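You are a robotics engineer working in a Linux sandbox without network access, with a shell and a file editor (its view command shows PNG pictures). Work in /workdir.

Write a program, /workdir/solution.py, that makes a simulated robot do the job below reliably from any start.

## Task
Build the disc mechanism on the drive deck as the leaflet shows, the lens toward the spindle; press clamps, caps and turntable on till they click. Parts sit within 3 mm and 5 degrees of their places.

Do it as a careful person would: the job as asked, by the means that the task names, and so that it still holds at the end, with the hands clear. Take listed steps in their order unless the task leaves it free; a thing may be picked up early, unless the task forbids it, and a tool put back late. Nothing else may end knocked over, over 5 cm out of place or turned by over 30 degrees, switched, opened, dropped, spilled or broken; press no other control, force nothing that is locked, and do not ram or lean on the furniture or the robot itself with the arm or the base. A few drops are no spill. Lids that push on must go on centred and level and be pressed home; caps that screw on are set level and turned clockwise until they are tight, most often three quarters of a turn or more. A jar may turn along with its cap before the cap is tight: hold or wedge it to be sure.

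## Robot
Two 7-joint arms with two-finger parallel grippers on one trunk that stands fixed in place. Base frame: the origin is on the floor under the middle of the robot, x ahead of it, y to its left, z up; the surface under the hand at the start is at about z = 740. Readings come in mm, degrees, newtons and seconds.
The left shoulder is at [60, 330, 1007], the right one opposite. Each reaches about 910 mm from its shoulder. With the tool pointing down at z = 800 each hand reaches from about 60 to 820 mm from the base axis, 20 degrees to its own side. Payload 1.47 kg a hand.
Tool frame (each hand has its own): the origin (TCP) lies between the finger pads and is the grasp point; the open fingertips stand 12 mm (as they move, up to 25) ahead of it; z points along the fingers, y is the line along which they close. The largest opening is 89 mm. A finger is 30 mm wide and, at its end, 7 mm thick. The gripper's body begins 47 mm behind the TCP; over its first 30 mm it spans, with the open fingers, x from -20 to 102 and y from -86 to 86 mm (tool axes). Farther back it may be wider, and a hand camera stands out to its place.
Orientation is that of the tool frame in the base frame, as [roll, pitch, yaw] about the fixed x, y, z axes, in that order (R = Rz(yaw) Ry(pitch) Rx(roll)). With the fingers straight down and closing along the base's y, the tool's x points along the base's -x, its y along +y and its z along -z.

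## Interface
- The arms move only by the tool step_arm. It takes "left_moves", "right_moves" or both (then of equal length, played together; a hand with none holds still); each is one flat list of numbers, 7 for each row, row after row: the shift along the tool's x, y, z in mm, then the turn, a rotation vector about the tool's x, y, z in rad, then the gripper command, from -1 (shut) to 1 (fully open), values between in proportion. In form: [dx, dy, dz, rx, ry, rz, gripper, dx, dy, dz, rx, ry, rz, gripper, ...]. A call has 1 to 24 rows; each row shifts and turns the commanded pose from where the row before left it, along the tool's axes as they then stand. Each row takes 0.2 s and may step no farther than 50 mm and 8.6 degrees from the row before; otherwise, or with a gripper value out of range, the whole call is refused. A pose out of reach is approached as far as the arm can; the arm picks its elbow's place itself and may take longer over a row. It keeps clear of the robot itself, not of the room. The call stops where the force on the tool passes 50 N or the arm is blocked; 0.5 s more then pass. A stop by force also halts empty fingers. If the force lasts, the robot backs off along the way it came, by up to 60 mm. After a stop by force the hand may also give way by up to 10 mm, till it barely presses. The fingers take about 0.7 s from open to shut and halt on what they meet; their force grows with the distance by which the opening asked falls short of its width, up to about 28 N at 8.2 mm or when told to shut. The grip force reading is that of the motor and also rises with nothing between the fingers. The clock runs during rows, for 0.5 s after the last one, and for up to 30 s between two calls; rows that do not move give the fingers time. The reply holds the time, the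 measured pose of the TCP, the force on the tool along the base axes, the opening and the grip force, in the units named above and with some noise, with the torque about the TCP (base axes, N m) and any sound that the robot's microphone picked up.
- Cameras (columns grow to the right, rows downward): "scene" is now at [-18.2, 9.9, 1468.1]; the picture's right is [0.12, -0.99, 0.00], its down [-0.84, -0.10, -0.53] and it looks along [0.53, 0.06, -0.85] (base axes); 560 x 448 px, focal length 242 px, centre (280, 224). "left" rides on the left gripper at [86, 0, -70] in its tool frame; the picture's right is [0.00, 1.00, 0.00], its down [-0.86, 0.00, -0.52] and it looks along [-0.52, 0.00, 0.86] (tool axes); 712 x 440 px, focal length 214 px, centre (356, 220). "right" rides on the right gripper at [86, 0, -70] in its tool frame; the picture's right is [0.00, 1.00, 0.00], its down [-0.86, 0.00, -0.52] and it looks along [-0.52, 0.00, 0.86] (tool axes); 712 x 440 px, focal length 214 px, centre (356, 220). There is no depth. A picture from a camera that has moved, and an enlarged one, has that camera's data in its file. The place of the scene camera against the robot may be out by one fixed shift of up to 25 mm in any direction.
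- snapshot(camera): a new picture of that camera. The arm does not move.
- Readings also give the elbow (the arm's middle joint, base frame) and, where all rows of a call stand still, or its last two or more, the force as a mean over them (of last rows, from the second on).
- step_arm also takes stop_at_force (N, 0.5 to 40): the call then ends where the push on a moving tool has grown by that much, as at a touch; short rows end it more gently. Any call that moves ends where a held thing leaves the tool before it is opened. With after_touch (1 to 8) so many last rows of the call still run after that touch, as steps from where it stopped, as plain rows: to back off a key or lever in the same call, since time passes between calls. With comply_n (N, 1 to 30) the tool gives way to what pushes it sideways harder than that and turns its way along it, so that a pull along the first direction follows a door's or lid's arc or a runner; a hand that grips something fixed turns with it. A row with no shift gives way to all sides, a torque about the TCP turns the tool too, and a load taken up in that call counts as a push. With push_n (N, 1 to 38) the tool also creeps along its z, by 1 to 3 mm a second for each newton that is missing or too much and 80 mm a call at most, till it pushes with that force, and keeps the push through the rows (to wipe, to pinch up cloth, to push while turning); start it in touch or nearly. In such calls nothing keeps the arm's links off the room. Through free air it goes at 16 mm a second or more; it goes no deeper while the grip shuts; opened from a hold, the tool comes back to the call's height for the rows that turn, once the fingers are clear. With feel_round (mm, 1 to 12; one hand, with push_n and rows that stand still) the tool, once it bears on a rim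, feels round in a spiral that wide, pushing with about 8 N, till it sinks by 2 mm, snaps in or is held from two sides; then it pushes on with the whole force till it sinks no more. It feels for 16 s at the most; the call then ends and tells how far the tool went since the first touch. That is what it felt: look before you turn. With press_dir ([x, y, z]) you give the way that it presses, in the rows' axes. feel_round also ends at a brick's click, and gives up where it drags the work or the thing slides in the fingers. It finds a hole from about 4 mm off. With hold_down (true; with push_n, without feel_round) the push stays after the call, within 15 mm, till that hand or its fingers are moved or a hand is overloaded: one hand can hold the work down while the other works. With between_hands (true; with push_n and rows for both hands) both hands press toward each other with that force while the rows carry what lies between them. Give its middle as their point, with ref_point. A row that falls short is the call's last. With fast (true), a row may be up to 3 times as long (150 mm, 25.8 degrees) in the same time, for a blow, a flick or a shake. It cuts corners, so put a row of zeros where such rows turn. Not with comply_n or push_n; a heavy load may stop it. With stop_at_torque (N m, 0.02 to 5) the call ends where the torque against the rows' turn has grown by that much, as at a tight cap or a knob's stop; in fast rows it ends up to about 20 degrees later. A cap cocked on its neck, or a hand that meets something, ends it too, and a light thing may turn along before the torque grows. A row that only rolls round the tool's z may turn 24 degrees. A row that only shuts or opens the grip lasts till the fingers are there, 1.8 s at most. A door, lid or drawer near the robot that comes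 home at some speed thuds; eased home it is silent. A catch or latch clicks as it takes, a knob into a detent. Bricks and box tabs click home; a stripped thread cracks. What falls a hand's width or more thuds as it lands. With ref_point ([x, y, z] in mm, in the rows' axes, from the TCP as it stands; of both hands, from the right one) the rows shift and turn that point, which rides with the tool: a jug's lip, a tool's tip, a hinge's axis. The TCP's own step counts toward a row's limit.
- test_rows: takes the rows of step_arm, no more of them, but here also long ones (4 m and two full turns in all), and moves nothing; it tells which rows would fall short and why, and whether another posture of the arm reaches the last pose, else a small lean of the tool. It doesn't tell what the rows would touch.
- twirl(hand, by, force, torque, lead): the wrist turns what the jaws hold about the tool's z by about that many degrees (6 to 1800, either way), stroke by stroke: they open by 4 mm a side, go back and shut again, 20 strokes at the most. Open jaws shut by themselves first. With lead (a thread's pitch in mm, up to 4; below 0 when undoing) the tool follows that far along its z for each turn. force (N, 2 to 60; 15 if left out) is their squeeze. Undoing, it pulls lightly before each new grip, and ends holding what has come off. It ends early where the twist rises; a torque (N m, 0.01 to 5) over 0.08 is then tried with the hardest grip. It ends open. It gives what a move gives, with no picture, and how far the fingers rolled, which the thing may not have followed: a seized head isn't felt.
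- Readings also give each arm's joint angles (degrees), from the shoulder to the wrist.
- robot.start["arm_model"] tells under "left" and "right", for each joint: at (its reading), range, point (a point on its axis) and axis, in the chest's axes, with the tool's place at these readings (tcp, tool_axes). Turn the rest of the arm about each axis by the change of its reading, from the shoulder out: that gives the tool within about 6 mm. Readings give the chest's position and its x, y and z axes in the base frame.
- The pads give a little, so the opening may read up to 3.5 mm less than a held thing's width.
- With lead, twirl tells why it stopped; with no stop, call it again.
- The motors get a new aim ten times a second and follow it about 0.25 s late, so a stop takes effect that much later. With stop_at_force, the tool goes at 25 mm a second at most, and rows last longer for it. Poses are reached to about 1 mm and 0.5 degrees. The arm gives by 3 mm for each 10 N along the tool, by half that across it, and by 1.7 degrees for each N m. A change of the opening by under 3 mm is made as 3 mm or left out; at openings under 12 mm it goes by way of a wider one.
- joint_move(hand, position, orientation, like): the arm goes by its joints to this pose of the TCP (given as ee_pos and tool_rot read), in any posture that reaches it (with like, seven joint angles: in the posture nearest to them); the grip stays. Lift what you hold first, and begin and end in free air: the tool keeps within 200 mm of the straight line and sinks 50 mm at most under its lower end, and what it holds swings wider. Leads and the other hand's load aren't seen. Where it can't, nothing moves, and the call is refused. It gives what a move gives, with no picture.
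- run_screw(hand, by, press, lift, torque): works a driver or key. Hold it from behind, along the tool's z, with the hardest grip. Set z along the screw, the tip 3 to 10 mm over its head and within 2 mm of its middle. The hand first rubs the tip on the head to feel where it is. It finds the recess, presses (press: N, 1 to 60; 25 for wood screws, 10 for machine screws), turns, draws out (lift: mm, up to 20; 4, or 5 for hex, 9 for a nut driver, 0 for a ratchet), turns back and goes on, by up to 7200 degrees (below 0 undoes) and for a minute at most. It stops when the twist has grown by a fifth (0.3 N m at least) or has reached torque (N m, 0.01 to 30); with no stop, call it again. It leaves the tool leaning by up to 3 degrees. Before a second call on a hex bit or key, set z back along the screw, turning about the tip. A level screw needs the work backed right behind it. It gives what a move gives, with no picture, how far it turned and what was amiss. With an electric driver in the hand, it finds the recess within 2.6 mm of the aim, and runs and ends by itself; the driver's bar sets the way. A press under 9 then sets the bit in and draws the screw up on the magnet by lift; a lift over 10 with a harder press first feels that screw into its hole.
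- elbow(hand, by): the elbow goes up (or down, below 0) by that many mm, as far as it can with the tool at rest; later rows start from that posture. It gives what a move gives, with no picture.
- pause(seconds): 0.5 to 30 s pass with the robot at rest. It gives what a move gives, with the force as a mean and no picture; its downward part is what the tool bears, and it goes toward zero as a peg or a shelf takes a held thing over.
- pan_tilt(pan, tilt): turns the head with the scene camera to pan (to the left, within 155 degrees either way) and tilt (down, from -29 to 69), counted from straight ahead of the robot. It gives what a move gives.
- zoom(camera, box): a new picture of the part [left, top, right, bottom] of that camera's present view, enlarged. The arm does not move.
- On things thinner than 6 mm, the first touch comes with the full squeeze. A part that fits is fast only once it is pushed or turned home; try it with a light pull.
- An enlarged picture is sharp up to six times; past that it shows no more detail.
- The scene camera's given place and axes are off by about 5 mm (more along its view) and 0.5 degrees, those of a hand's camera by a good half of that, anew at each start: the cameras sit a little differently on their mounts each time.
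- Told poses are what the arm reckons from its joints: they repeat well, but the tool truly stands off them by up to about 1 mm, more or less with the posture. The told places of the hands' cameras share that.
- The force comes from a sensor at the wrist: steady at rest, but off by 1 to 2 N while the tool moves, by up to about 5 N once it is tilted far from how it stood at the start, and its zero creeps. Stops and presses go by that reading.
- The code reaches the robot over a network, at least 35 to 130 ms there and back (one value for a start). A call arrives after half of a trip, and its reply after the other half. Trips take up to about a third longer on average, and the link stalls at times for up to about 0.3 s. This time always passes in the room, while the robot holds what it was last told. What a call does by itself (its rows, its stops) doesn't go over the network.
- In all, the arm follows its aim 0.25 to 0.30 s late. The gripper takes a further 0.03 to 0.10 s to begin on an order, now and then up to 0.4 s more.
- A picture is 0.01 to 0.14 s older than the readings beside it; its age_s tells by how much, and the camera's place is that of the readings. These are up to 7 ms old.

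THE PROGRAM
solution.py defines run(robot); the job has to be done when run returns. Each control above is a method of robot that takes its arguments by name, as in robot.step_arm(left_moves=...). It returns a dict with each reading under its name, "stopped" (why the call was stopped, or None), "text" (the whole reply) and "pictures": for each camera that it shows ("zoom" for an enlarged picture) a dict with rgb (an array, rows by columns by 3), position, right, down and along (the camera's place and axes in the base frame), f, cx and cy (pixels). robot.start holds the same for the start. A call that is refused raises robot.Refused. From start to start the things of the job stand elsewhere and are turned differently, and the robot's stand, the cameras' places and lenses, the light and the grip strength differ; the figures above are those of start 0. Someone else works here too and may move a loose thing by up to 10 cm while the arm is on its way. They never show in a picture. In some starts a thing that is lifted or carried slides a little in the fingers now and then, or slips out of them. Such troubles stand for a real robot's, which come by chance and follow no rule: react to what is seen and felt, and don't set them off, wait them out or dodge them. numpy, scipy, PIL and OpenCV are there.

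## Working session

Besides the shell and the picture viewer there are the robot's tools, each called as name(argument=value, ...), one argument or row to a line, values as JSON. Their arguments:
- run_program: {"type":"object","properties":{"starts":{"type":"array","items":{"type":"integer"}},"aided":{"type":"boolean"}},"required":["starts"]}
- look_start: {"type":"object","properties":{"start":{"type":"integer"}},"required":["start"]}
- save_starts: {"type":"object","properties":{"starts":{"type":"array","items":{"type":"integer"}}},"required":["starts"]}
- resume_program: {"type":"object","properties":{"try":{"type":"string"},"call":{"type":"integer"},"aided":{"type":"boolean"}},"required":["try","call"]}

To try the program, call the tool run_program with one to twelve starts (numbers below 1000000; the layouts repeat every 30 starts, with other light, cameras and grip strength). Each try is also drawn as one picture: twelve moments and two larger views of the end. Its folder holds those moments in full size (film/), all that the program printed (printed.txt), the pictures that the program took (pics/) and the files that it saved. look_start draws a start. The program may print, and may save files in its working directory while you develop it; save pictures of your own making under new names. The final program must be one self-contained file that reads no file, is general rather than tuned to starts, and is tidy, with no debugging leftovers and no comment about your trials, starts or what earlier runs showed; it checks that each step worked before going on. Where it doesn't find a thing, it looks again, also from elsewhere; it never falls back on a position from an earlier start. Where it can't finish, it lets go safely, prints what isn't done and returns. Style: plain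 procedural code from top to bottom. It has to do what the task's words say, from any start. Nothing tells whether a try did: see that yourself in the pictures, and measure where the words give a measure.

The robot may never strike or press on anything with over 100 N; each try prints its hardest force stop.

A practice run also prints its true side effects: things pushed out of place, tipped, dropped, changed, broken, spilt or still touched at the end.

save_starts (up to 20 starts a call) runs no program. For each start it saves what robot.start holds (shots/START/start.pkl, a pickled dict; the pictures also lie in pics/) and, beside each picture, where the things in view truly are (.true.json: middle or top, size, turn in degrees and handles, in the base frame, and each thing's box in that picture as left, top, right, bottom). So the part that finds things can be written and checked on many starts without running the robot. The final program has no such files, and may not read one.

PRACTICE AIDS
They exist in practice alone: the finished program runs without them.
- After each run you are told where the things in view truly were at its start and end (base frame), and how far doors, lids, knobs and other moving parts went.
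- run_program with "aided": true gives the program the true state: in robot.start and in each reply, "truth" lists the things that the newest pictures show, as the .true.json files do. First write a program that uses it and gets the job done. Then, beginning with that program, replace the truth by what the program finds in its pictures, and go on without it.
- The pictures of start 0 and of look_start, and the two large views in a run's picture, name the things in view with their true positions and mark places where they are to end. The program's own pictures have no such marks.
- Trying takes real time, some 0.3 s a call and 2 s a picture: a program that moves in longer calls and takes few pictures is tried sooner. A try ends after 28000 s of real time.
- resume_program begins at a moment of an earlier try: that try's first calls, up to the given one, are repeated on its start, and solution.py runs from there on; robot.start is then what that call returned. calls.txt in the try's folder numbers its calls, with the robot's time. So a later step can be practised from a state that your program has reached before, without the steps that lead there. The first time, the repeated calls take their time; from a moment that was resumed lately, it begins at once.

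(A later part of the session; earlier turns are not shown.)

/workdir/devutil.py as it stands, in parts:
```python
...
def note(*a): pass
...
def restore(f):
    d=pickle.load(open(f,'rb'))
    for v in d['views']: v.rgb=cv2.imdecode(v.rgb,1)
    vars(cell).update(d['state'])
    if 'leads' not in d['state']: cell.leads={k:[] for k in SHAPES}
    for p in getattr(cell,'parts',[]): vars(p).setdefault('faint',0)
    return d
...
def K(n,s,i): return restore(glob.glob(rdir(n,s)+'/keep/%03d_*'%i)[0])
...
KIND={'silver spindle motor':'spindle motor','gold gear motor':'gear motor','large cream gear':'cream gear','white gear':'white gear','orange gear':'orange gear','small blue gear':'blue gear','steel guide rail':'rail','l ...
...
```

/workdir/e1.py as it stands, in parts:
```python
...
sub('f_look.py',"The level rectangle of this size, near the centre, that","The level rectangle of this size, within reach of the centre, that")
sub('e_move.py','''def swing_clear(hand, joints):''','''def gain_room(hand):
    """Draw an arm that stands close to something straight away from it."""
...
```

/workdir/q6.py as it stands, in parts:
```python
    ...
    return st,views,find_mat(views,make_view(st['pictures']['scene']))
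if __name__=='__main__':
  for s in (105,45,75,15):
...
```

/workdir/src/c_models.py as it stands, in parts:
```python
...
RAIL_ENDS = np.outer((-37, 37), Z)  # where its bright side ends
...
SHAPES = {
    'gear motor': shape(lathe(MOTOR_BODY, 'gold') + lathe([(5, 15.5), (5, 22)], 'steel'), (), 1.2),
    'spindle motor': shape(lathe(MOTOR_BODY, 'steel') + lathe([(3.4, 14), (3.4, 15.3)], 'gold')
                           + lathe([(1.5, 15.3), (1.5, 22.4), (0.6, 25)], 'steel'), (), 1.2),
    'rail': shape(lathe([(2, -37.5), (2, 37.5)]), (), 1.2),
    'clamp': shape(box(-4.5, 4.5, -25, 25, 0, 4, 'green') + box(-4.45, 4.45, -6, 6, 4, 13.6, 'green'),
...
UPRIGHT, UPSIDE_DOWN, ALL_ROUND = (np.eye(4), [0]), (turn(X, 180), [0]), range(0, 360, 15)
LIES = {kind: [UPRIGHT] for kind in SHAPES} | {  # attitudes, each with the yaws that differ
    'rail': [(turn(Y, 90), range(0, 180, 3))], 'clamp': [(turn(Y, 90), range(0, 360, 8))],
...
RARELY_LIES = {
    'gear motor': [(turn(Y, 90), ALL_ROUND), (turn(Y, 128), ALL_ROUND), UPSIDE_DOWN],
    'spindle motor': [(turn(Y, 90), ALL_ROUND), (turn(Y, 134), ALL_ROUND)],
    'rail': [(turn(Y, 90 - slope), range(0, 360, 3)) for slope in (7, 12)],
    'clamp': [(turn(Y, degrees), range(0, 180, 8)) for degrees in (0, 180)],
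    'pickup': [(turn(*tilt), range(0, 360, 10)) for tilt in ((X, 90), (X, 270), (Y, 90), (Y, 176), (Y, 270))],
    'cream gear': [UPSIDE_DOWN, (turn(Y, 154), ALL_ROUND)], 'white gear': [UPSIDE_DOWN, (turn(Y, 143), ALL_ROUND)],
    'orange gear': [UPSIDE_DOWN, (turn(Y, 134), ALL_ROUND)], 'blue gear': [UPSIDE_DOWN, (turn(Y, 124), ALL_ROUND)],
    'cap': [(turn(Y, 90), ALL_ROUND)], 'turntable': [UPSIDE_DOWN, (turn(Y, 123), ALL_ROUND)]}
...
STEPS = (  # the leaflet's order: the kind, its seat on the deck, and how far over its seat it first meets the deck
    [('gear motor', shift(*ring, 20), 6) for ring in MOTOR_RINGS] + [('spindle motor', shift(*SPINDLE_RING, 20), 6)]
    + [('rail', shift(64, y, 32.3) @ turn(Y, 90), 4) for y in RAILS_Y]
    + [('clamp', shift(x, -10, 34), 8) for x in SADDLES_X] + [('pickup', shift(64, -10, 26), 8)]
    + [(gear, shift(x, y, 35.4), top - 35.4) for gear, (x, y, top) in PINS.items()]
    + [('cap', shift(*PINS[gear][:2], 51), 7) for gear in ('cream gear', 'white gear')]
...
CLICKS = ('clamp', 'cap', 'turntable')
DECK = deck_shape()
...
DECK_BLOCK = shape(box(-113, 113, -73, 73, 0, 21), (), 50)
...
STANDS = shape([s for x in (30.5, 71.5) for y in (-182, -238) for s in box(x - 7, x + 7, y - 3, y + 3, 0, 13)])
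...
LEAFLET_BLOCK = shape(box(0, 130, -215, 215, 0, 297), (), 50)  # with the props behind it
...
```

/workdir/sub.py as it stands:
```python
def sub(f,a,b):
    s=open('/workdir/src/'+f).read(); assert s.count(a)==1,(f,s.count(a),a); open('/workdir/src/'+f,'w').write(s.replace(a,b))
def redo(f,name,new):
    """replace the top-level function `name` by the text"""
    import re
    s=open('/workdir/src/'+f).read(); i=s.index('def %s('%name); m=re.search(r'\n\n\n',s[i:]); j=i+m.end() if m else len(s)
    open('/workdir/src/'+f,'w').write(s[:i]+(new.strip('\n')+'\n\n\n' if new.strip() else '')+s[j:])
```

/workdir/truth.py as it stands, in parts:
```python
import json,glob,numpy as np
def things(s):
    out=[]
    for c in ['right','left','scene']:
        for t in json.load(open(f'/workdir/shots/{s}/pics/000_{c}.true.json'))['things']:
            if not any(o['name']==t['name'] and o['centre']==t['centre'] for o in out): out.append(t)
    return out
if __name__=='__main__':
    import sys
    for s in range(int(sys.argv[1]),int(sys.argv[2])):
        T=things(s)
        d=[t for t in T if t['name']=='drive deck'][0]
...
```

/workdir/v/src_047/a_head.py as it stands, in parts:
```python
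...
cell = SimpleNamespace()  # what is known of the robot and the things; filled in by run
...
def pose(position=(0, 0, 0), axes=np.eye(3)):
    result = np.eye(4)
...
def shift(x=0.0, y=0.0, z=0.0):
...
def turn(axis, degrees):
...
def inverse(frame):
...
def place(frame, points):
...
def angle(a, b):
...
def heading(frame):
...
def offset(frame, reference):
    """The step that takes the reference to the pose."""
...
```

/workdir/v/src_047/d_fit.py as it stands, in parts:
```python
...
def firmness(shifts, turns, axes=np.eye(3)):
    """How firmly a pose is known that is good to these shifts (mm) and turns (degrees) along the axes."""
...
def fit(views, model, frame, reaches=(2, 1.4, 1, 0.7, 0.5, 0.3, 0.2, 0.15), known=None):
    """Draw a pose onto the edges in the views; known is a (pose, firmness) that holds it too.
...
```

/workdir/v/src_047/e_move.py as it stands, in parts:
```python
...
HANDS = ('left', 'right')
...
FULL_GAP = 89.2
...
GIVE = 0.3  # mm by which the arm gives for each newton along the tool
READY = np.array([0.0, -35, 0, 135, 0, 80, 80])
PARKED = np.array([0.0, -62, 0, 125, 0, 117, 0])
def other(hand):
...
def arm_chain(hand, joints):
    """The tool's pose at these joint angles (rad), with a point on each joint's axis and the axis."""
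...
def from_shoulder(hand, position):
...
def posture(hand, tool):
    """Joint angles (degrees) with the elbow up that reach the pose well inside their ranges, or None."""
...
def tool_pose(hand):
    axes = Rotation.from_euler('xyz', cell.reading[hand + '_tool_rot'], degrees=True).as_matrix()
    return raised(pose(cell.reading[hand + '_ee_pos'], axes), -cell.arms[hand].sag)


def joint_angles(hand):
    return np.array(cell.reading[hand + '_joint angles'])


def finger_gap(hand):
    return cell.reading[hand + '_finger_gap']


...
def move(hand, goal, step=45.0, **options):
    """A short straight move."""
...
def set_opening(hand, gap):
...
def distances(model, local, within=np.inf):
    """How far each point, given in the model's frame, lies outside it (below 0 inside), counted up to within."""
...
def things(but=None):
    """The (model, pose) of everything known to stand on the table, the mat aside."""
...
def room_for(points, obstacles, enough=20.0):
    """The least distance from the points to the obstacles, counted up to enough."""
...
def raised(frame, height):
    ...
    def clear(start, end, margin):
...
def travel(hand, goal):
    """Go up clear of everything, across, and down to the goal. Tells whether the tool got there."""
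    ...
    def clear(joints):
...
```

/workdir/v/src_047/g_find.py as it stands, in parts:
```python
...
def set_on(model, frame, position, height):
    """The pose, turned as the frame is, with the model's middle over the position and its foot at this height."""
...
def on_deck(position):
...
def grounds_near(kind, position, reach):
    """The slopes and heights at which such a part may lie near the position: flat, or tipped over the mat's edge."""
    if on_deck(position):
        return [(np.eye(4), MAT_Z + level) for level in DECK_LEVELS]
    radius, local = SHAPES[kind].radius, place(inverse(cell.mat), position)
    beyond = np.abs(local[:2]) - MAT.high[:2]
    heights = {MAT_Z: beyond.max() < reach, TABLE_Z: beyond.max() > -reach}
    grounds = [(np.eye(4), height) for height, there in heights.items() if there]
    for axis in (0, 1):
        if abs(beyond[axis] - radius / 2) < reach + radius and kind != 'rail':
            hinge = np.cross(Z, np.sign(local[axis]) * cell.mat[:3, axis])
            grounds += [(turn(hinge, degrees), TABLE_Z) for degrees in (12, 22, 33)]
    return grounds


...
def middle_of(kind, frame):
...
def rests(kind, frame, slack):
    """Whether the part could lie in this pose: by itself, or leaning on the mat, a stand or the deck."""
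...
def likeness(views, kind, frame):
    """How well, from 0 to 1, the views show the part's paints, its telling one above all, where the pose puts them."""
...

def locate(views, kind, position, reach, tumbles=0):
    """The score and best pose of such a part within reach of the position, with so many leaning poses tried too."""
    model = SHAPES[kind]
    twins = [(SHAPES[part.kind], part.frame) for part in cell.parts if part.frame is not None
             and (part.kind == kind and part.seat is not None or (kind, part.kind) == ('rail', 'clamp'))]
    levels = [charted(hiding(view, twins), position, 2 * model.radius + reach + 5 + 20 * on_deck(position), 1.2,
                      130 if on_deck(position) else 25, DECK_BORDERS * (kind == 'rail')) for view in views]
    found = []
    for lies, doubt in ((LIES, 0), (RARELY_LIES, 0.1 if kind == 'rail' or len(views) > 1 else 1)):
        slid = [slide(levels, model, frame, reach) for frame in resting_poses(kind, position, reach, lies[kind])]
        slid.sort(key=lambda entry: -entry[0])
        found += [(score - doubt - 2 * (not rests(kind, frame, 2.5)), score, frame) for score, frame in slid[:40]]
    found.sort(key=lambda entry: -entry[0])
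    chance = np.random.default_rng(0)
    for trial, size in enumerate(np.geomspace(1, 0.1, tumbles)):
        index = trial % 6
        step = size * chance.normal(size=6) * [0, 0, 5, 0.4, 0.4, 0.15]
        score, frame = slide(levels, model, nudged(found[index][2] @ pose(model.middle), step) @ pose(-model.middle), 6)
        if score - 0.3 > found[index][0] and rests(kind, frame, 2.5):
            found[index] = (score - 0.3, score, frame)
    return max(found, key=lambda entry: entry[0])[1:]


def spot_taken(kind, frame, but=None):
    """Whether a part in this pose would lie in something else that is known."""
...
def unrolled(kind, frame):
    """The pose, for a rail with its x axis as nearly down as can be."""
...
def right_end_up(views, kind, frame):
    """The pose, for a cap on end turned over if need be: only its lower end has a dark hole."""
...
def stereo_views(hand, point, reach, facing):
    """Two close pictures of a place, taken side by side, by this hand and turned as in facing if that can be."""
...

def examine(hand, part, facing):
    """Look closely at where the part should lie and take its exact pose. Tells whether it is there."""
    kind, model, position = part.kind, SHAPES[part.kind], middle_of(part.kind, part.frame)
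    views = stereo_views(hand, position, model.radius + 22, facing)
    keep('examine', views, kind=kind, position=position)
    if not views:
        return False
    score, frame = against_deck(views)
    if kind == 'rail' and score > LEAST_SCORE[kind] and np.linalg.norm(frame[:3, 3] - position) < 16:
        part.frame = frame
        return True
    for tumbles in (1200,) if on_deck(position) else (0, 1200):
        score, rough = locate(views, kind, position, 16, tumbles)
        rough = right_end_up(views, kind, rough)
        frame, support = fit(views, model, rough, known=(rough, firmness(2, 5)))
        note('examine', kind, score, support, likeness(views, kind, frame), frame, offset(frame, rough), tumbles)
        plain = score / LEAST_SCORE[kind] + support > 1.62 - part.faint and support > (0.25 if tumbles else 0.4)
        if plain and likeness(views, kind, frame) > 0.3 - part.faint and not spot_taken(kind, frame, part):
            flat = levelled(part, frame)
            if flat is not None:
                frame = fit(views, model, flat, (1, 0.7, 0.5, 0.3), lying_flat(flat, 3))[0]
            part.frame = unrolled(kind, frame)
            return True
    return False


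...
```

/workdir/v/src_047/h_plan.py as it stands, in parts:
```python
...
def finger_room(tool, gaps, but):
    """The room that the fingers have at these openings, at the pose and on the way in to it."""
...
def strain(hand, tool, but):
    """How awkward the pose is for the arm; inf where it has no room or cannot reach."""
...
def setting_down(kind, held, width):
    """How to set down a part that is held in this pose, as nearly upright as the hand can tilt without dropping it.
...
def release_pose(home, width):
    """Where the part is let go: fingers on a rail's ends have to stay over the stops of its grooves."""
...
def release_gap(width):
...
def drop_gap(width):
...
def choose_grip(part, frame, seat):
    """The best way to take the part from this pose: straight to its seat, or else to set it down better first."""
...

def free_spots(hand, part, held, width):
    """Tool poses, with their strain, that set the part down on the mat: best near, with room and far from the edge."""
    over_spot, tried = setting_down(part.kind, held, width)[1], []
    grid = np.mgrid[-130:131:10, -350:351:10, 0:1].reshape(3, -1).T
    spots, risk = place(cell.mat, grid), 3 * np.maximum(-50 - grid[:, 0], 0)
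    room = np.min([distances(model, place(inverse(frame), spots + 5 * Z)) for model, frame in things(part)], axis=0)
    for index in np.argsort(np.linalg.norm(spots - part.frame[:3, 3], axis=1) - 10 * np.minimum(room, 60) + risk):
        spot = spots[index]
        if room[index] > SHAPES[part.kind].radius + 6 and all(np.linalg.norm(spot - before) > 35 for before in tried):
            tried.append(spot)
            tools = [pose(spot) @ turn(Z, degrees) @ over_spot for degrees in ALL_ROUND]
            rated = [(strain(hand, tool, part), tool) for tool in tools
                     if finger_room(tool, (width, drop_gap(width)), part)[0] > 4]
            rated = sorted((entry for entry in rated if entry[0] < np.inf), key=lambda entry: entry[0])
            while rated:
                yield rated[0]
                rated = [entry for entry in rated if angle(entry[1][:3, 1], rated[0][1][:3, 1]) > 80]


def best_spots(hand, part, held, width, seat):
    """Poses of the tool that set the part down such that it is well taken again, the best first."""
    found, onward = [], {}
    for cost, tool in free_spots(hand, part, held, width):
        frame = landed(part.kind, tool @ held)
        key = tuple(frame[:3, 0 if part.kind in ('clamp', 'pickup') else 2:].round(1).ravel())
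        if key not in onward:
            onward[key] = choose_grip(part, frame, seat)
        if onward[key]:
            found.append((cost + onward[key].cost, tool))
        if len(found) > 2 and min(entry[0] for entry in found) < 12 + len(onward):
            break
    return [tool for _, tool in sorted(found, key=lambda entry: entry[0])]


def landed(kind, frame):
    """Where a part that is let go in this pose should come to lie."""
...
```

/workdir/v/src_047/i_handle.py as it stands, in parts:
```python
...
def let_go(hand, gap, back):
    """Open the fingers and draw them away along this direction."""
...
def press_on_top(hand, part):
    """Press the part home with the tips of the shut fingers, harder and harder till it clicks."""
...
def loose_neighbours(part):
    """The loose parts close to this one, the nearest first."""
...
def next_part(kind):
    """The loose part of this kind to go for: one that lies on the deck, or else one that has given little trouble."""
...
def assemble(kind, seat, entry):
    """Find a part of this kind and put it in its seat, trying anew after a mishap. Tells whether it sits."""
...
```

View /workdir/v/a.png

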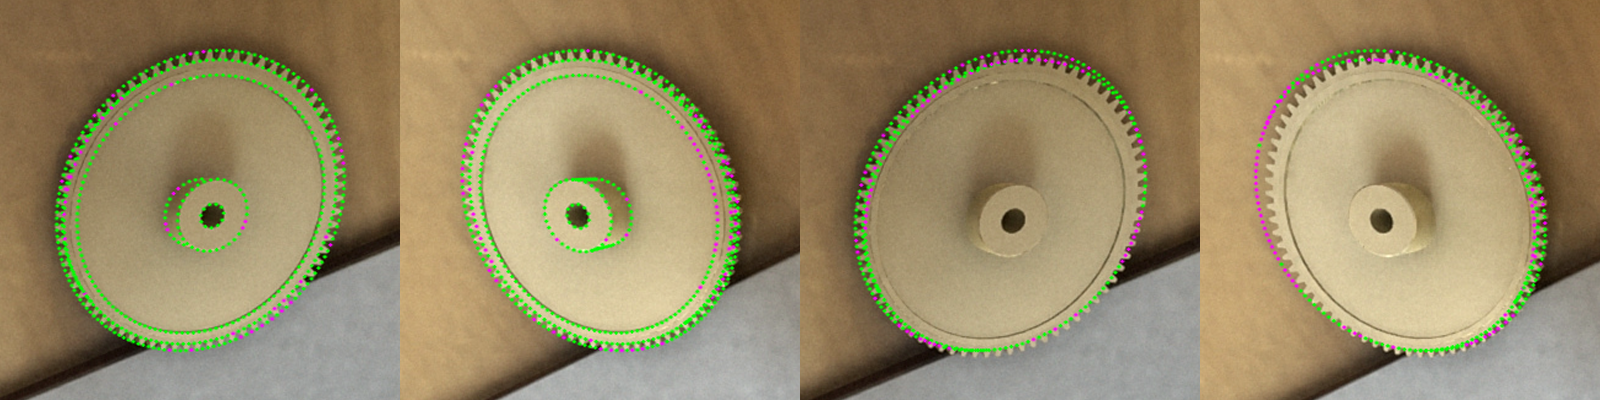

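```bash
cd /workdir && export OMP_NUM_THREADS=1 OPENBLAS_NUM_THREADS=1 && python3 - <<'E'
from sub import *
sub('g_find.py','for degrees in (12, 22, 33)]','for degrees in (9, 14, 22, 33)]')
sub('g_find.py','''def locate(views, kind, position, reach, tumbles=0):
    """The score and best pose of such a part within reach of the position, with so many leaning poses tried too."""
''','''def rough_poses(views, kind, position, reach, tumbles):
    """Poses of such a part near the position, so many leaning ones tried too: how likely, the score and the pose."""
''')
sub('g_find.py','''    return max(found, key=lambda entry: entry[0])[1:]


def spot_taken''','''    return sorted(found, key=lambda entry: -entry[0])


def locate(views, kind, position, reach):
    """The score and likeliest pose of such a part within reach of the position."""
    return rough_poses(views, kind, position, reach, 0)[0][1:]


def spot_taken''')
sub('g_find.py','''def examine(hand, part, facing):''','''def exact_pose(views, kind, position, tumbles):
    """The score, fitted pose and support of the likeliest pose, or of the one that scores best if it fits better."""
    found, fitted = rough_poses(views, kind, position, 16, tumbles), []
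    for _, score, rough in (found[0], max(found, key=lambda entry: entry[1])):
        rough = right_end_up(views, kind, rough)
        fitted.append((score, *fit(views, SHAPES[kind], rough, known=(rough, firmness(2, 5)))))
    return fitted[int(fitted[1][2] > fitted[0][2] + 0.1)]


def examine(hand, part, facing):''')
sub('g_find.py','''        score, rough = locate(views, kind, position, 16, tumbles)
        rough = right_end_up(views, kind, rough)
        frame, support = fit(views, model, rough, known=(rough, firmness(2, 5)))
        note('examine', kind, score, support, likeness(views, kind, frame), frame, offset(frame, rough), tumbles)
''','''        score, frame, support = exact_pose(views, kind, position, tumbles)
        note('examine', kind, score, support, likeness(views, kind, frame), frame, np.zeros(6), tumbles)
''')
sub('c_models.py',"""    'cream gear': [UPSIDE_DOWN, (turn(Y, 154), ALL_ROUND)], 'white gear': [UPSIDE_DOWN, (turn(Y, 143), ALL_ROUND)],
""","""    'cream gear': [UPSIDE_DOWN, (turn(Y, 154), ALL_ROUND), ON_SIDE],
    'white gear': [UPSIDE_DOWN, (turn(Y, 143), ALL_ROUND), ON_SIDE],
""")
sub('c_models.py',"""LIES = {kind: [UPRIGHT] for""","""ON_SIDE = (turn(Y, 90), ALL_ROUND)
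LIES = {kind: [UPRIGHT] for""")
s=open('src/c_models.py').read().replace("[(turn(Y, 90), ALL_ROUND)","[ON_SIDE"); open('src/c_models.py','w').write(s)
E
grep -n "ON_SIDE" src/*.py
cat > q12.py <<'E'
# all stored close looks: where does the rival win, and how do the poses compare with the true ones
from devutil import *
import devutil as D
for f in sorted(sum([glob.glob('runs/%03d_*/keep/*_examine.pkl'%int(n)) for n in sys.argv[1:]],[])):
    d=restore(f); views,kind,position=d['views'],d['kind'],d['position']
    if not views or on_deck(position): continue
    found=rough_poses(views,kind,position,16,0); fitted=[]
    top=max(found,key=lambda e:e[1])
    for _,score,rough in (found[0],top)[:1+(top is not found[0])]:
        rough=right_end_up(views,kind,rough); fitted.append((score,*fit(views,SHAPES[kind],rough,known=(rough,firmness(2,5)))))
    s=int(f.split('start')[1].split('/')[0])
    T=[t for t in true_things(s%30) if KIND.get(t['name'])==kind and np.linalg.norm(t['centre']-middle_of(kind,fitted[0][1]))<7]
    print(f[5:-12],kind,'RIVAL' if fitted[-1][2]>fitted[0][2]+.1 else '-',*['| %.1f %.2f tilt %.0f z %.1f'%(a,c,angle(b[:3,2],Z),middle_of(kind,b)[2]) for a,b,c in fitted],'|| true',[(t['tilt'],t['centre'][2]) for t in T],flush=True)
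E
(python3 q12.py 46 48 31 > o1.txt 2>&1 &) ; (python3 q12.py 40 37 > o2.txt 2>&1 &) ; sleep 500; wc -l o1.txt o2.txt; grep RIVAL o1.txt o2.txt
```

```text
src/c_models.py:68:ON_SIDE = (turn(Y, 90), ALL_ROUND)
src/c_models.py:73:    'gear motor': [ON_SIDE, (turn(Y, 128), ALL_ROUND), UPSIDE_DOWN],
src/c_models.py:74:    'spindle motor': [ON_SIDE, (turn(Y, 134), ALL_ROUND)],
src/c_models.py:78:    'cream gear': [UPSIDE_DOWN, (turn(Y, 154), ALL_ROUND), ON_SIDE],
src/c_models.py:79:    'white gear': [UPSIDE_DOWN, (turn(Y, 143), ALL_ROUND), ON_SIDE],
src/c_models.py:81:    'cap': [ON_SIDE], 'turntable': [UPSIDE_DOWN, (turn(Y, 123), ALL_ROUND)]}
  530 o1.txt
  457 o2.txt
  987 total
o2.txt:037_start90/keep/051 rail RIVAL | 1.3 0.25 tilt 93 z 741.8 | 1.5 0.39 tilt 92 z 748.3 || true []
o2.txt:037_start90/keep/077 rail RIVAL | 0.8 0.21 tilt 91 z 742.6 | 1.4 0.31 tilt 89 z 741.9 || true []
o2.txt:037_start90/keep/105 rail RIVAL | 0.2 0.19 tilt 91 z 742.8 | 0.7 0.35 tilt 81 z 746.4 || true []
o2.txt:037_start90/keep/182 rail RIVAL | 0.4 0.12 tilt 90 z 742.1 | 1.0 0.30 tilt 79 z 746.0 || true []
```

```bash
cd /workdir && grep 048_start22 o1.txt | grep cream | head -5; python3 - <<'E'
import re
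n=0
for l in open('o1.txt').readlines()+open('o2.txt').readlines():
    m=re.search(r'\| ([-\d.]+) ([\d.]+) tilt (\d+) z ([\d.]+).*true \[\((\d+), ([\d.]+)',l)
    if m and 'rail' not in l:
        n+=1
        if abs(int(m[3])-int(m[5]))>6: print(l.strip())
print(n)
E
pgrep -f q12
```

```text
048_start22/keep/062 cream gear - | 6.6 0.70 tilt 9 z 751.4 || true [(9, 752.0)]
048_start22/keep/064 cream gear - | 1.1 0.17 tilt 91 z 778.1 || true []
048_start22/keep/066 cream gear - | 6.4 0.64 tilt 177 z 755.9 || true []
048_start22/keep/080 cream gear - | -0.4 0.20 tilt 87 z 776.7 || true []
048_start22/keep/105 cream gear - | -1.1 0.06 tilt 91 z 775.8 || true []
031_start66/keep/048 clamp - | 5.2 0.45 tilt 100 z 752.4 || true [(90, 752.0)]
031_start72/keep/046 clamp - | 6.6 0.37 tilt 97 z 752.2 || true [(90, 752.0)]
031_start74/keep/048 clamp - | 6.7 0.73 tilt 80 z 752.8 || true [(90, 752.0)]
031_start75/keep/059 clamp - | 8.2 0.77 tilt 0 z 754.5 || true [(90, 752.0)]
031_start76/keep/058 clamp - | 6.9 0.60 tilt 97 z 752.4 || true [(90, 752.0)]
046_start122/keep/050 clamp - | 6.9 0.78 tilt 82 z 753.0 || true [(90, 752.0)]
046_start126/keep/048 clamp - | 5.5 0.64 tilt 102 z 751.9 || true [(90, 752.0)]
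046_start131/keep/041 clamp - | 6.6 0.61 tilt 101 z 752.1 || true [(90, 752.0)]
046_start134/keep/048 clamp - | 6.8 0.74 tilt 80 z 752.7 || true [(90, 752.0)]
046_start135/keep/089 blue gear - | -3.6 0.05 tilt 125 z 756.6 || true [(0, 755.0)]
046_start139/keep/041 clamp - | 8.1 0.55 tilt 82 z 752.5 || true [(90, 752.0)]
046_start152/keep/043 clamp - | 6.7 0.54 tilt 82 z 752.4 || true [(90, 752.0)]
037_start91/keep/052 clamp - | 6.2 0.53 tilt 98 z 752.1 || true [(90, 752.0)]
037_start92/keep/041 clamp - | 6.7 0.79 tilt 83 z 752.3 || true [(90, 752.0)]
037_start94/keep/047 clamp - | 5.8 0.62 tilt 102 z 752.6 || true [(90, 752.0)]
037_start94/keep/054 clamp - | 6.1 0.71 tilt 82 z 753.2 || true [(90, 752.0)]
037_start95/keep/043 clamp - | 6.6 0.44 tilt 99 z 744.0 || true [(90, 744.0)]
037_start95/keep/052 clamp - | 6.3 0.62 tilt 82 z 752.2 || true [(90, 752.0)]
040_start104/keep/048 clamp - | 6.7 0.44 tilt 83 z 752.5 || true [(90, 752.0)]
040_start105/keep/046 clamp - | 6.8 0.68 tilt 103 z 752.2 || true [(90, 752.0)]
040_start108/keep/052 clamp - | 7.0 0.46 tilt 97 z 753.2 || true [(90, 752.0)]
040_start108/keep/059 clamp - | 6.1 0.39 tilt 97 z 753.1 || true [(90, 752.0)]
040_start109/keep/050 clamp - | 7.5 0.58 tilt 81 z 754.1 || true [(90, 752.0)]
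040_start96/keep/051 clamp - | 5.6 0.53 tilt 98 z 752.4 || true [(90, 752.0)]
638
```

```bash
cd /workdir && for p in 031_start66/49 031_start72/47 031_start74/49 046_start122/51 046_start126/49 046_start131/42 046_start134/49 046_start139/42 037_start92/42 037_start94/48 040_start105/47 040_start109/51; do k=$(( ${p#*/} - 1 )); grep -h "/k$k examine" runs/${p%/*}/log.txt | cut -c1-170; done; grep -E "046_start122/keep/050|046_start131/keep/041|040_start105/keep/046" o1.txt o2.txt
```

```text
790/c323/k48 examine clamp 5.17 0.46 0.96 pose([400.20 -233.78 753.61] z[0.98 0.07 -0.17] h-170.3) [0.31 -0.84 1.11 | -1.29 9.72 4.24] 0
806/c325/k46 examine clamp 6.60 0.37 0.98 pose([298.65 -193.92 753.01] z[0.90 0.41 -0.11] h-154.3) [0.04 -0.53 0.51 | -2.82 5.95 0.67] 0
810/c325/k46 examine clamp 6.60 0.37 0.98 pose([298.65 -193.92 753.01] z[0.90 0.41 -0.11] h-154.3) [0.04 -0.53 0.51 | -2.82 5.95 0.67] 1200
851/c337/k48 examine clamp 6.75 0.73 0.91 pose([551.38 -265.13 751.62] z[-0.96 -0.24 0.17] h-165.4) [-0.75 0.18 -0.88 | -2.25 9.31 2.04] 0
847/c377/k50 examine clamp 6.92 0.78 0.91 pose([578.55 -295.68 751.96] z[-0.97 0.17 0.15] h173.8) [-0.87 0.76 -0.54 | 1.06 8.39 1.90] 0
735/c351/k48 examine clamp 5.46 0.65 0.96 pose([399.31 -233.75 753.39] z[0.98 0.07 -0.21] h-173.2) [-0.54 -0.85 0.89 | -0.98 11.88 4.28] 0
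713/c295/k41 examine clamp 6.62 0.56 0.98 pose([628.91 -171.35 752.28] z[0.95 0.30 -0.04] h-151.8) [0.08 -0.47 -0.22 | -1.00 1.93 1.56] 0
832/c360/k48 examine clamp 6.83 0.74 0.91 pose([551.93 -264.48 751.60] z[-0.96 -0.24 0.17] h-170.8) [-1.05 -0.17 -0.90 | -1.39 9.66 1.96] 0
730/c290/k41 examine clamp 8.12 0.54 0.95 pose([357.48 -366.17 751.58] z[-0.99 0.07 0.13] h176.0) [-0.45 0.20 -0.92 | 0.52 7.35 0.09] 0
747/c294/k41 examine clamp 6.70 0.79 0.92 pose([579.60 -296.02 751.52] z[-0.98 0.18 0.13] h174.7) [-0.35 0.34 -0.98 | 0.80 7.33 1.78] 0
837/c318/k47 examine clamp 5.84 0.62 0.94 pose([421.50 -187.33 754.14] z[0.95 0.22 -0.21] h-157.5) [-0.26 0.03 1.64 | -4.88 10.99 -2.91] 0
728/c311/k46 examine clamp 6.81 0.68 0.94 pose([428.79 -273.59 753.83] z[0.32 0.92 -0.22] h-101.2) [-0.02 -0.38 1.33 | -12.70 2.41 -0.92] 0
976/c329/k50 examine clamp 7.53 0.56 0.90 pose([356.34 -365.35 752.97] z[-0.99 0.07 0.15] h177.4) [-0.26 0.09 0.47 | 0.39 8.76 -0.06] 0
o1.txt:046_start122/keep/050 clamp - | 6.9 0.78 tilt 82 z 753.0 || true [(90, 752.0)]
o1.txt:046_start131/keep/041 clamp - | 6.6 0.61 tilt 101 z 752.1 || true [(90, 752.0)]
o2.txt:040_start105/keep/046 clamp - | 6.8 0.68 tilt 103 z 752.2 || true [(90, 752.0)]
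```

```bash
cd /workdir && export OMP_NUM_THREADS=1 OPENBLAS_NUM_THREADS=1 && cat > synth.py <<'E'
"""synth.py FIRST LAST: planner + travel on random layouts, with a kinematic stand-in for the robot"""
from devutil import *
import devutil as D
def put(hand,joints):
    arm=cell.arms[hand]; t=arm_chain(hand,np.radians(joints))[0]; arm.aim=t
    cell.reading[hand+'_joint angles']=np.array(joints); cell.reading[hand+'_ee_pos']=raised(t,arm.sag)[:3,3]
    cell.reading[hand+'_tool_rot']=Rotation.from_matrix(t[:3,:3]).as_euler('xyz',degrees=True); return True
def play(hand,poses,**k):
    cell.reading[hand+'_finger_gap']=cell.arms[hand].opening
    if not poses: return True
    j=posture(hand,poses[-1])
    return j is not None and put(hand,j)
D.play=play; D.swing=lambda h,j,halvings=2:put(h,j); D.hold_still=lambda:None; D.look=lambda *a:1; D.settle=lambda *a:True
def _press(h,m): cell.clicked=True
D.press=_press
def layout(seed,rare=.06):
    r=np.random.default_rng(seed); K(48,27,44); cell.reading=dict(cell.reading); cell.reading['stopped']=None
    leaf=inverse(cell.mat)@cell.leaflet; leaf=turn(Z,-1)@pose(-leaf[:3,3]*[1,1,0])@leaf
    while 1:
        x,y=r.uniform(425,612),r.uniform(-120,140)
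        cell.mat=shift(x,y,748)@turn(Z,np.clip(np.degrees(y/x)*.7+r.uniform(-9,9),-15,15))
        cell.deck=cell.mat@shift(r.uniform(-62,95),r.uniform(-70,110))@turn(Z,r.choice([0,90,180,270])+r.normal()*15)
        cell.leaflet=cell.mat@shift(r.uniform(186,212),r.uniform(-120,110))@turn(Z,r.uniform(-5,7))@leaf
        if cell.deck[0,3]<645 and room_for(place(cell.deck,DECK.points),[(STANDS,cell.mat),(LEAFLET_BLOCK,cell.leaflet)],30)>22: break
    cell.parts=[SimpleNamespace(kind=k,frame=None,seat=None,lifted=False,missed_at=None,faint=0,failed=[]) for k,_,_ in STEPS]
    for p in cell.parts:
        k=p.kind; right=k in('gear motor','spindle motor','rail','clamp','pickup'); lies=RARELY_LIES[k] if r.random()<rare and k!='rail' else LIES[k][:1]
        while 1:
            pos=place(cell.mat,[r.uniform(-180,165),r.uniform(-405,-40) if right else r.uniform(-60 if k=='turntable' else 100,450),0])
            a=lies[r.integers(len(lies))][0]; f=turn(Z,r.uniform(0,360))@a
            fs=[set_on(SHAPES[k],s@f,pos,h) for s,h in grounds_near(k,pos,1)]; fs=[f for f in fs if rests(k,f,.6)]
            if fs and room_for(place(fs[0],SHAPES[k].points),things(p)+[(DECK_BLOCK,cell.deck)])>6: p.frame=unrolled(k,fs[0]); break
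    for h in HANDS: put(h,PARKED); cell.arms[h].parked=True; cell.arms[h].holds=None; cell.arms[h].opening=FULL_GAP
def fake_examine(hand,part,facing):
    if not stereo_views(hand,middle_of(part.kind,part.frame),30,facing): OUT.append('NOVIEW')
    return True
def fake_take(part,plan):
    arm=cell.arms[plan.hand]; set_opening(plan.hand,plan.opening); goal=part.frame@plan.tool
    OUT.append('%s%.0f'%(plan.hand[0],plan.cost))
    if not travel(plan.hand,goal@shift(z=-30)): OUT.append('NOWAY'); return False
    set_opening(plan.hand,plan.width); move(plan.hand,raised(goal,26)); arm.grip=inverse(plan.tool); arm.holds,arm.width,arm.taken_at=part,plan.width,goal; return True
def fake_set_in(hand,part,home,entry):
    arm=cell.arms[hand]
    if not travel(hand,raised(cell.deck@release_pose(home,arm.width),entry+10)@inverse(arm.grip)): OUT.append('NOWAYSEAT'); return False
    let_go(hand,release_gap(arm.width),Z); part.frame=cell.deck@home
    if part.kind in CLICKS:
        press_on_top(hand,part)
        if not cell.clicked: OUT.append('NOPRESS')
    return True
D.examine=fake_examine; D.take=fake_take; D.set_in=fake_set_in; D.views_round=lambda *a:[]; D.identify=lambda *a:None
def note(*a):
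    if a[0]=='no plan': OUT.append('none')
    if len(OUT)>11: raise StopIteration
D.note=note; D.tool_force=lambda h:np.zeros(3)
OUT=[]
def trial(seed):
    t0=time.time(); rep=[]
    for i,(k,seat,e) in enumerate(STEPS):
        OUT.clear(); p=next_part(k); at=middle_of(k,p.frame).round().astype(int).tolist(); tilt=round(angle(p.frame[:3,2],Z)); t1=time.time()
        try: ok=assemble(k,seat,e)
        except StopIteration: ok=False
        if not ok:
            p=next_part(k); p.seat=seat; p.frame=cell.deck@seat
            for h in HANDS: cell.arms[h].holds=None
        if not ok or len(OUT)>2+(tilt>100) or any(o[0]=='N' for o in OUT) or time.time()-t1>40: rep.append(f"\n    {'' if ok else 'FAIL '}{i} {k} at {at} tilt {tilt} seat {(cell.deck@seat)[:2,3].round()} {time.time()-t1:.0f}s: "+' '.join(OUT))
    print(seed,'deck',cell.deck[:2,3].round(),round(heading(cell.deck)),'%.0fs'%(time.time()-t0),*rep,flush=True)
if __name__=='__main__':
    for seed in (range(int(sys.argv[1]),int(sys.argv[2])) if ',' not in sys.argv[1] else eval(sys.argv[1])): layout(seed); trial(seed)
E
(timeout 560 python3 synth.py 0 30 > o1.txt 2>&1 &) ; timeout 560 python3 synth.py 30 60 > o2.txt 2>&1; cat o1.txt o2.txt
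```

```text
0 deck [502.  37.] -172 29s 
    14 turntable at [778, 303, 747] tilt 0 seat [498.  47.] 4s: l8 NOWAYSEAT l5
1 deck [608. 118.] -95 23s
2 deck [425.  -6.] -93 33s
3 deck [528.  77.] 84 29s
4 deck [546.  44.] 90 30s
5 deck [446.  72.] 161 60s 
    6 clamp at [372, -78, 752] tilt 90 seat [356. 113.] 6s: l30 l24 l5
6 deck [531.  77.] 11 39s
7 deck [520.  92.] 104 28s
8 deck [453.  28.] 89 123s 
    FAIL 4 rail at [301, -80, 742] tilt 90 seat [484.  91.] 88s: none none none none none none none none none none none none
9 deck [609. -17.] -101 30s
10 deck [565. -45.] 14 21s
11 deck [394. -36.] 101 36s 
    5 clamp at [307, -390, 750] tilt 83 seat [398.  -5.] 5s: r31 r24 r5
12 deck [439. 116.] 86 24s
13 deck [485. 169.] -97 26s
30 deck [510.  57.] -22 24s
31 deck [610. -51.] -172 61s
32 deck [443.  82.] 116 38s
33 deck [480.  60.] 98 36s
34 deck [464. 128.] 96 30s
35 deck [ 575. -148.] 10 39s 
    5 clamp at [627, -285, 752] tilt 90 seat [ 606. -152.] 6s: r41 r24 r6
36 deck [455.  36.] 101 37s
37 deck [542. 120.] 80 95s 
    FAIL 4 rail at [695, -194, 750] tilt 90 seat [583. 177.] 68s: r18 r18 r18 r18 r18 r18 r18 r18 r19 r19 r19 r19
38 deck [554.  43.] 6 41s
39 deck [508.  56.] 91 31s 
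    5 clamp at [636, -154, 752] tilt 90 seat [517.  86.] 7s: r29 r25 r5
40 deck [499. 102.] 6 31s
41 deck [564. 141.] 123 24s
42 deck [623. -54.] -172 57s
```

```bash
cd /workdir && export OMP_NUM_THREADS=1 OPENBLAS_NUM_THREADS=1 && python3 - <<'E'
from sub import *
redo('h_plan.py','free_spots','''def free_spots(hand, part, held, width, reach):
    """Tool poses, with their strain, that set the part down on the mat within this reach of the other arm's shoulder.

    Spots that are near, have room and lie far from the table's edge come first.
    """
    over_spot, tried = setting_down(part.kind, held, width)[1], []
    grid = np.mgrid[-130:131:10, -350:351:10, 0:1].reshape(3, -1).T
    grid = grid[np.linalg.norm(from_shoulder(other(hand), place(cell.mat, grid))[:, :2], axis=1) < reach]
    spots, risk = place(cell.mat, grid), 3 * np.maximum(-50 - grid[:, 0], 0)
    room = np.min([distances(model, place(inverse(frame), spots + 5 * Z)) for model, frame in things(part)], axis=0)
    for index in np.argsort(np.linalg.norm(spots - part.frame[:3, 3], axis=1) - 10 * np.minimum(room, 60) + risk):
        spot = spots[index]
        if room[index] > SHAPES[part.kind].radius + 6 and all(np.linalg.norm(spot - before) > 35 for before in tried):
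            tried.append(spot)
            tools = [pose(spot) @ turn(Z, degrees) @ over_spot for degrees in ALL_ROUND]
            rated = [(strain(hand, tool, part), tool) for tool in tools
                     if finger_room(tool, (width, drop_gap(width)), part)[0] > 4]
            rated = sorted((entry for entry in rated if entry[0] < np.inf), key=lambda entry: entry[0])
            while rated:
                yield rated[0]
                rated = [entry for entry in rated if angle(entry[1][:3, 1], rated[0][1][:3, 1]) > 80]


def rated_spots(hand, part, held, width, seat, reach):
    """A few free spots, each with its cost, the tool's pose and whether the part goes straight home from there."""
    found, onward = [], {}
    for cost, tool in free_spots(hand, part, held, width, reach):
        frame = landed(part.kind, tool @ held)
        key = tuple(frame[:3, 0 if part.kind in ('clamp', 'pickup') else 2:].round(1).ravel())
        if key not in onward:
            onward[key] = choose_grip(part, frame, seat)
        if onward[key]:
            found.append((cost + onward[key].cost, tool, onward[key].home is not None))
        if len(found) > 2 and min(entry[0] for entry in found) < 12 + len(onward):
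            break
    return found
''')
redo('h_plan.py','best_spots','''def best_spots(hand, part, held, width, seat):
    """Poses of the tool that set the part down such that either hand takes it well again, the best first."""
    found = rated_spots(hand, part, held, width, seat, np.inf)
    if seat is not None and not any(entry[2] for entry in found):
        found += rated_spots(hand, part, held, width, seat, EASY_REACH)
    return [entry[1] for entry in sorted(found, key=lambda entry: entry[0])]
''')
sub('e_move.py',"READY = np.array","EASY_REACH = 650  # level distance from the shoulder\nREADY = np.array")
E
cat > q13.py <<'E'
from synth import *
import synth
real=D.best_spots
def spy(hand,part,held,width,seat):
    r=real(hand,part,held,width,seat)
    if r:
        f=landed(part.kind,r[0]@held); p=choose_grip(part,f,seat)
        print('  ',part.kind,'from',part.frame[:3,3].round(),'to',f[:3,3].round(),f[:3,2].round(2),'let go tilt %.0f'%angle((r[0]@held)[:3,2],Z),'w',width,'then',p and (p.hand,round(p.cost),p.home is not None))
    return r
D.best_spots=spy
for s in eval(sys.argv[1]): layout(s); trial(s)
E
(python3 q13.py 37,5,11 > o1.txt 2>&1 &); python3 q13.py 35,39; sleep 60; cat o1.txt; python3 - <<'E'
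from synth import *
layout(8)
for p in cell.parts:
    if p.kind=='rail': print(place(inverse(cell.mat)@p.frame,RAIL_ENDS).round(1), [ (q.kind) for q in loose_neighbours(p)])
print((inverse(cell.mat)@cell.deck)[:3,3])
E
```

```text
   clamp from [ 623. -279.  752.] to [ 604. -370.  752.] [-0. -1.  0.] let go tilt 90 w 14 then ('right', 24, False)
   clamp from [ 604. -370.  753.] to [ 604. -377.  748.] [ 0. -0.  1.] let go tilt 30 w 50 then ('right', 6, True)
   clamp from [ 543. -428.  752.] to [ 547. -430.  748.] [ 0. -0.  1.] let go tilt 30 w 50 then ('right', 6, True)
   blue gear from [483. 155. 763.] to [555. 194. 762.] [ 0.97 -0.26 -0.  ] let go tilt 90 w 24.4 then ('left', 21, False)
   blue gear from [555. 194. 762.] to [562. 192. 748.] [-0.  0.  1.] let go tilt 15 w 13 then ('left', 5, True)
35 deck [ 575. -148.] 10 52s 
    5 clamp at [627, -285, 752] tilt 90 seat [ 606. -152.] 11s: r41 r24 r6
   clamp from [ 642. -152.  752.] to [ 636. -204.  752.] [-0.87  0.5  -0.  ] let go tilt 60 w 50 then ('right', 24, False)
   clamp from [ 636. -204.  753.] to [ 625. -260.  748.] [ 0. -0.  1.] let go tilt 30 w 50 then ('right', 5, True)
   clamp from [383. -10. 752.] to [ 452. -165.  748.] [0. 0. 1.] let go tilt 30 w 50 then ('right', 5, True)
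   cap from [511. 295. 754.] to [512. 292. 748.] [-0. -0.  1.] let go tilt 30 w 13.0 then ('left', 5, True)
39 deck [508.  56.] 91 38s 
    5 clamp at [636, -154, 752] tilt 90 seat [517.  86.] 12s: r29 r25 r5
   spindle motor from [ 690. -295.  766.] to [492. -94. 760.] [0.87 0.5  0.  ] let go tilt 59 w 24.0 then ('right', 21, False)
   spindle motor from [492. -94. 760.] to [ 533. -128.  748.] [-0. -0.  1.] let go tilt 15 w 24.0 then ('right', 7, True)
   rail from [ 695. -194.  750.] to [553. -88. 750.] [ 0.5  -0.87  0.  ] let go tilt 90 w 75 then ('left', 11, True)
   clamp from [ 412. -205.  750.] to [ 532. -168.  748.] [ 0. -0.  1.] let go tilt 25 w 12 then ('left', 5, True)
   clamp from [ 653. -308.  752.] to [ 692. -289.  748.] [0. 0. 1.] let go tilt 30 w 50 then ('right', 14, True)
37 deck [542. 120.] 80 43s
   clamp from [ 512. -279.  752.] to [ 532. -252.  748.] [0. 0. 1.] let go tilt 30 w 50 then ('right', 5, True)
   clamp from [377. -74. 752.] to [ 370. -218.  752.] [ 0.5  -0.87 -0.  ] let go tilt 55 w 50 then ('left', 24, False)
   clamp from [ 370. -218.  753.] to [ 402. -245.  748.] [-0. -0.  1.] let go tilt 30 w 50 then ('left', 5, True)
   white gear from [594. 221. 750.] to [567. 227. 748.] [-0.  0.  1.] let go tilt 2 w 13 then ('left', 4, True)
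5 deck [446.  72.] 161 66s 
    6 clamp at [372, -78, 752] tilt 90 seat [356. 113.] 10s: l30 l24 l5
[[ -53.2 -200.     1.9]
 [ -54.4 -274.     1.9]] ['clamp', 'pickup']
[[-161.8  -19.    -6.1]
 [-162.5  -93.    -6.1]] []
[-31.56326582  76.48898063   0.        ]
```

```bash
cd /workdir && export OMP_NUM_THREADS=1 OPENBLAS_NUM_THREADS=1 && (python3 synth.py 100 160 > o1.txt 2>&1 &) ; python3 synth.py 160 220 > o2.txt 2>&1; while pgrep -f "synth.py 100" >/dev/null; do sleep 5; done
```

```text
Still running in the background as job /tmp/bash_jobs.1000/50fd4325e07d (pid 19368).
```

```bash
cd /workdir && sleep 240; grep -c deck o1.txt o2.txt; cat o1.txt o2.txt | grep -B1 "^    " | grep -v '^--' | cut -c1-190
```

```text
o1.txt:51
o2.txt:60
100 deck [528. 142.] -81 42s 
    5 clamp at [724, -249, 752] tilt 90 seat [523. 110.] 11s: r29 r25 r5 
    6 clamp at [726, -158, 752] tilt 90 seat [534.  43.] 11s: r30 r25 r5
103 deck [571.   7.] 69 109s 
    FAIL 3 rail at [256, -422, 742] tilt 90 seat [585.  71.] 86s: none r30 none none none none none none none none none none
105 deck [562. 140.] 94 73s 
    7 pickup at [660, -250, 754] tilt 14 seat [568. 205.] 3s: NOVIEW r11 NOWAY r15
106 deck [644. -12.] 0 258s 
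    1 gear motor at [571, -258, 759] tilt 0 seat [731.  27.] 20s: r14 NOWAYSEAT l13 
    FAIL 3 rail at [418, -332, 750] tilt 90 seat [708.  -1.] 136s: r19 r18 r18 r18 r18 r18 r18 r18 r18 r18 r18 r18 
    11 blue gear at [851, 186, 753] tilt 33 seat [606.  19.] 39s: NOVIEW l27 l9
111 deck [503. -13.] 180 49s 
    4 rail at [276, -381, 750] tilt 90 seat [439.  17.] 23s: none r36 l21 l11
114 deck [614. -50.] 77 37s 
    12 cap at [735, 67, 754] tilt 0 seat [ 592. -119.] 16s: l8 NOWAYSEAT l7
120 deck [631. -80.] 72 63s 
    9 orange gear at [765, 4, 755] tilt 0 seat [ 646. -157.] 17s: NOVIEW l12
121 deck [571.  -4.] -73 52s 
    FAIL 5 clamp at [711, -165, 753] tilt 111 seat [570. -36.] 6s: none none none none none none none none none none none none
124 deck [614. 145.] -91 46s 
    FAIL 5 clamp at [759, 10, 751] tilt 72 seat [603. 115.] 8s: none none none none none none none none none none none none
125 deck [549. -43.] -9 51s 
    5 clamp at [740, -50, 752] tilt 90 seat [577. -57.] 14s: r32 r24 r5 
    6 clamp at [540, -267, 752] tilt 90 seat [644. -68.] 13s: r31 r24 r5
126 deck [ 575. -133.] -20 43s 
    6 clamp at [508, -342, 752] tilt 90 seat [ 664. -175.] 11s: r30 r24 r5
127 deck [514. -92.] 97 37s 
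    6 clamp at [411, -259, 752] tilt 90 seat [512.   7.] 9s: r30 r24 r5
132 deck [388. 147.] -160 42s 
    5 clamp at [340, -151, 752] tilt 90 seat [356. 146.] 8s: r33 r24 r5
147 deck [625. 156.] -70 88s 
    1 gear motor at [607, -291, 759] tilt 0 seat [691.  87.] 46s: r16 l14
149 deck [496. -49.] -174 43s 
    5 clamp at [261, -321, 752] tilt 90 seat [465. -42.] 11s: r31 r24 r5
150 deck [403. 171.] 26 364s 
    FAIL 12 cap at [207, 466, 746] tilt 0 seat [335. 145.] 314s: none none none none none none none none none none none none
162 deck [ 559. -152.] -103 55s 
    FAIL 6 clamp at [378, -325, 752] tilt 90 seat [ 527. -245.] 19s: l28 l28 l28 l28 l28 l28 l28 l28 l28 l28 l28 l28
164 deck [399. -63.] -100 36s 
    5 clamp at [558, -360, 752] tilt 90 seat [384. -91.] 11s: r37 r24 r5
166 deck [536.  24.] 81 34s 
    6 clamp at [509, -263, 752] tilt 90 seat [562. 119.] 12s: r29 l24 l5
172 deck [440. 132.] 19 94s 
    12 cap at [365, 504, 746] tilt 90 seat [370. 115.] 12s: l36 l24 l5
175 deck [470. -27.] 160 37s 
    6 clamp at [558, -324, 752] tilt 90 seat [381.  16.] 11s: r29 r25 r5
179 deck [540. 174.] 82 64s 
    1 gear motor at [728, -257, 751] tilt 0 seat [515. 265.] 37s: r14 NOWAYSEAT l15
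182 deck [445.  36.] 71 58s 
    5 clamp at [278, -95, 744] tilt 90 seat [465.  61.] 10s: r41 r24 r5
183 deck [541. 173.] -108 72s 
    3 rail at [708, 14, 750] tilt 90 seat [531. 109.] 8s: l12 NOWAYSEAT r12 
    5 clamp at [808, -226, 752] tilt 90 seat [522. 147.] 15s: r37 r25 r6 
    7 pickup at [756, -157, 758] tilt 0 seat [512. 115.] 6s: r7 NOWAYSEAT r9 NOWAYSEAT r12 NOWAYSEAT r15
189 deck [594. -56.] 16 141s 
    FAIL 4 rail at [755, -71, 750] tilt 90 seat [664. -68.] 118s: none none none none none none none none none none none none
192 deck [512. 145.] 169 28s 
    6 clamp at [631, -282, 752] tilt 90 seat [418. 173.] 7s: r29 r25 r5
197 deck [629.  78.] 74 59s 
    6 clamp at [696, -307, 744] tilt 90 seat [666. 169.] 12s: r37 r24 l5
199 deck [513.  70.] -96 36s 
    5 clamp at [491, -355, 744] tilt 90 seat [500.  41.] 11s: r41 r24 r6
203 deck [544. -39.] 4 36s 
    5 clamp at [584, -298, 752] tilt 90 seat [574. -47.] 10s: r30 r24 r5
204 deck [ 468. -131.] 11 56s 
    5 clamp at [315, -136, 744] tilt 90 seat [ 499. -135.] 12s: r33 r24 r5 
    6 clamp at [357, -472, 744] tilt 90 seat [ 566. -122.] 10s: r30 r24 r5
205 deck [563. -56.] 101 35s 
    6 clamp at [760, -349, 752] tilt 90 seat [553.  42.] 13s: r29 r24 r5
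206 deck [563.  69.] 170 63s 
    6 clamp at [518, -334, 752] tilt 90 seat [468.  96.] 10s: r32 r24 r5
212 deck [610. 106.] 0 55s 
    6 clamp at [723, -129, 752] tilt 90 seat [708.  97.] 12s: r30 r25 l5
214 deck [614. -31.] -65 44s 
    5 clamp at [684, -262, 752] tilt 90 seat [617. -62.] 10s: r33 r24 r5
```

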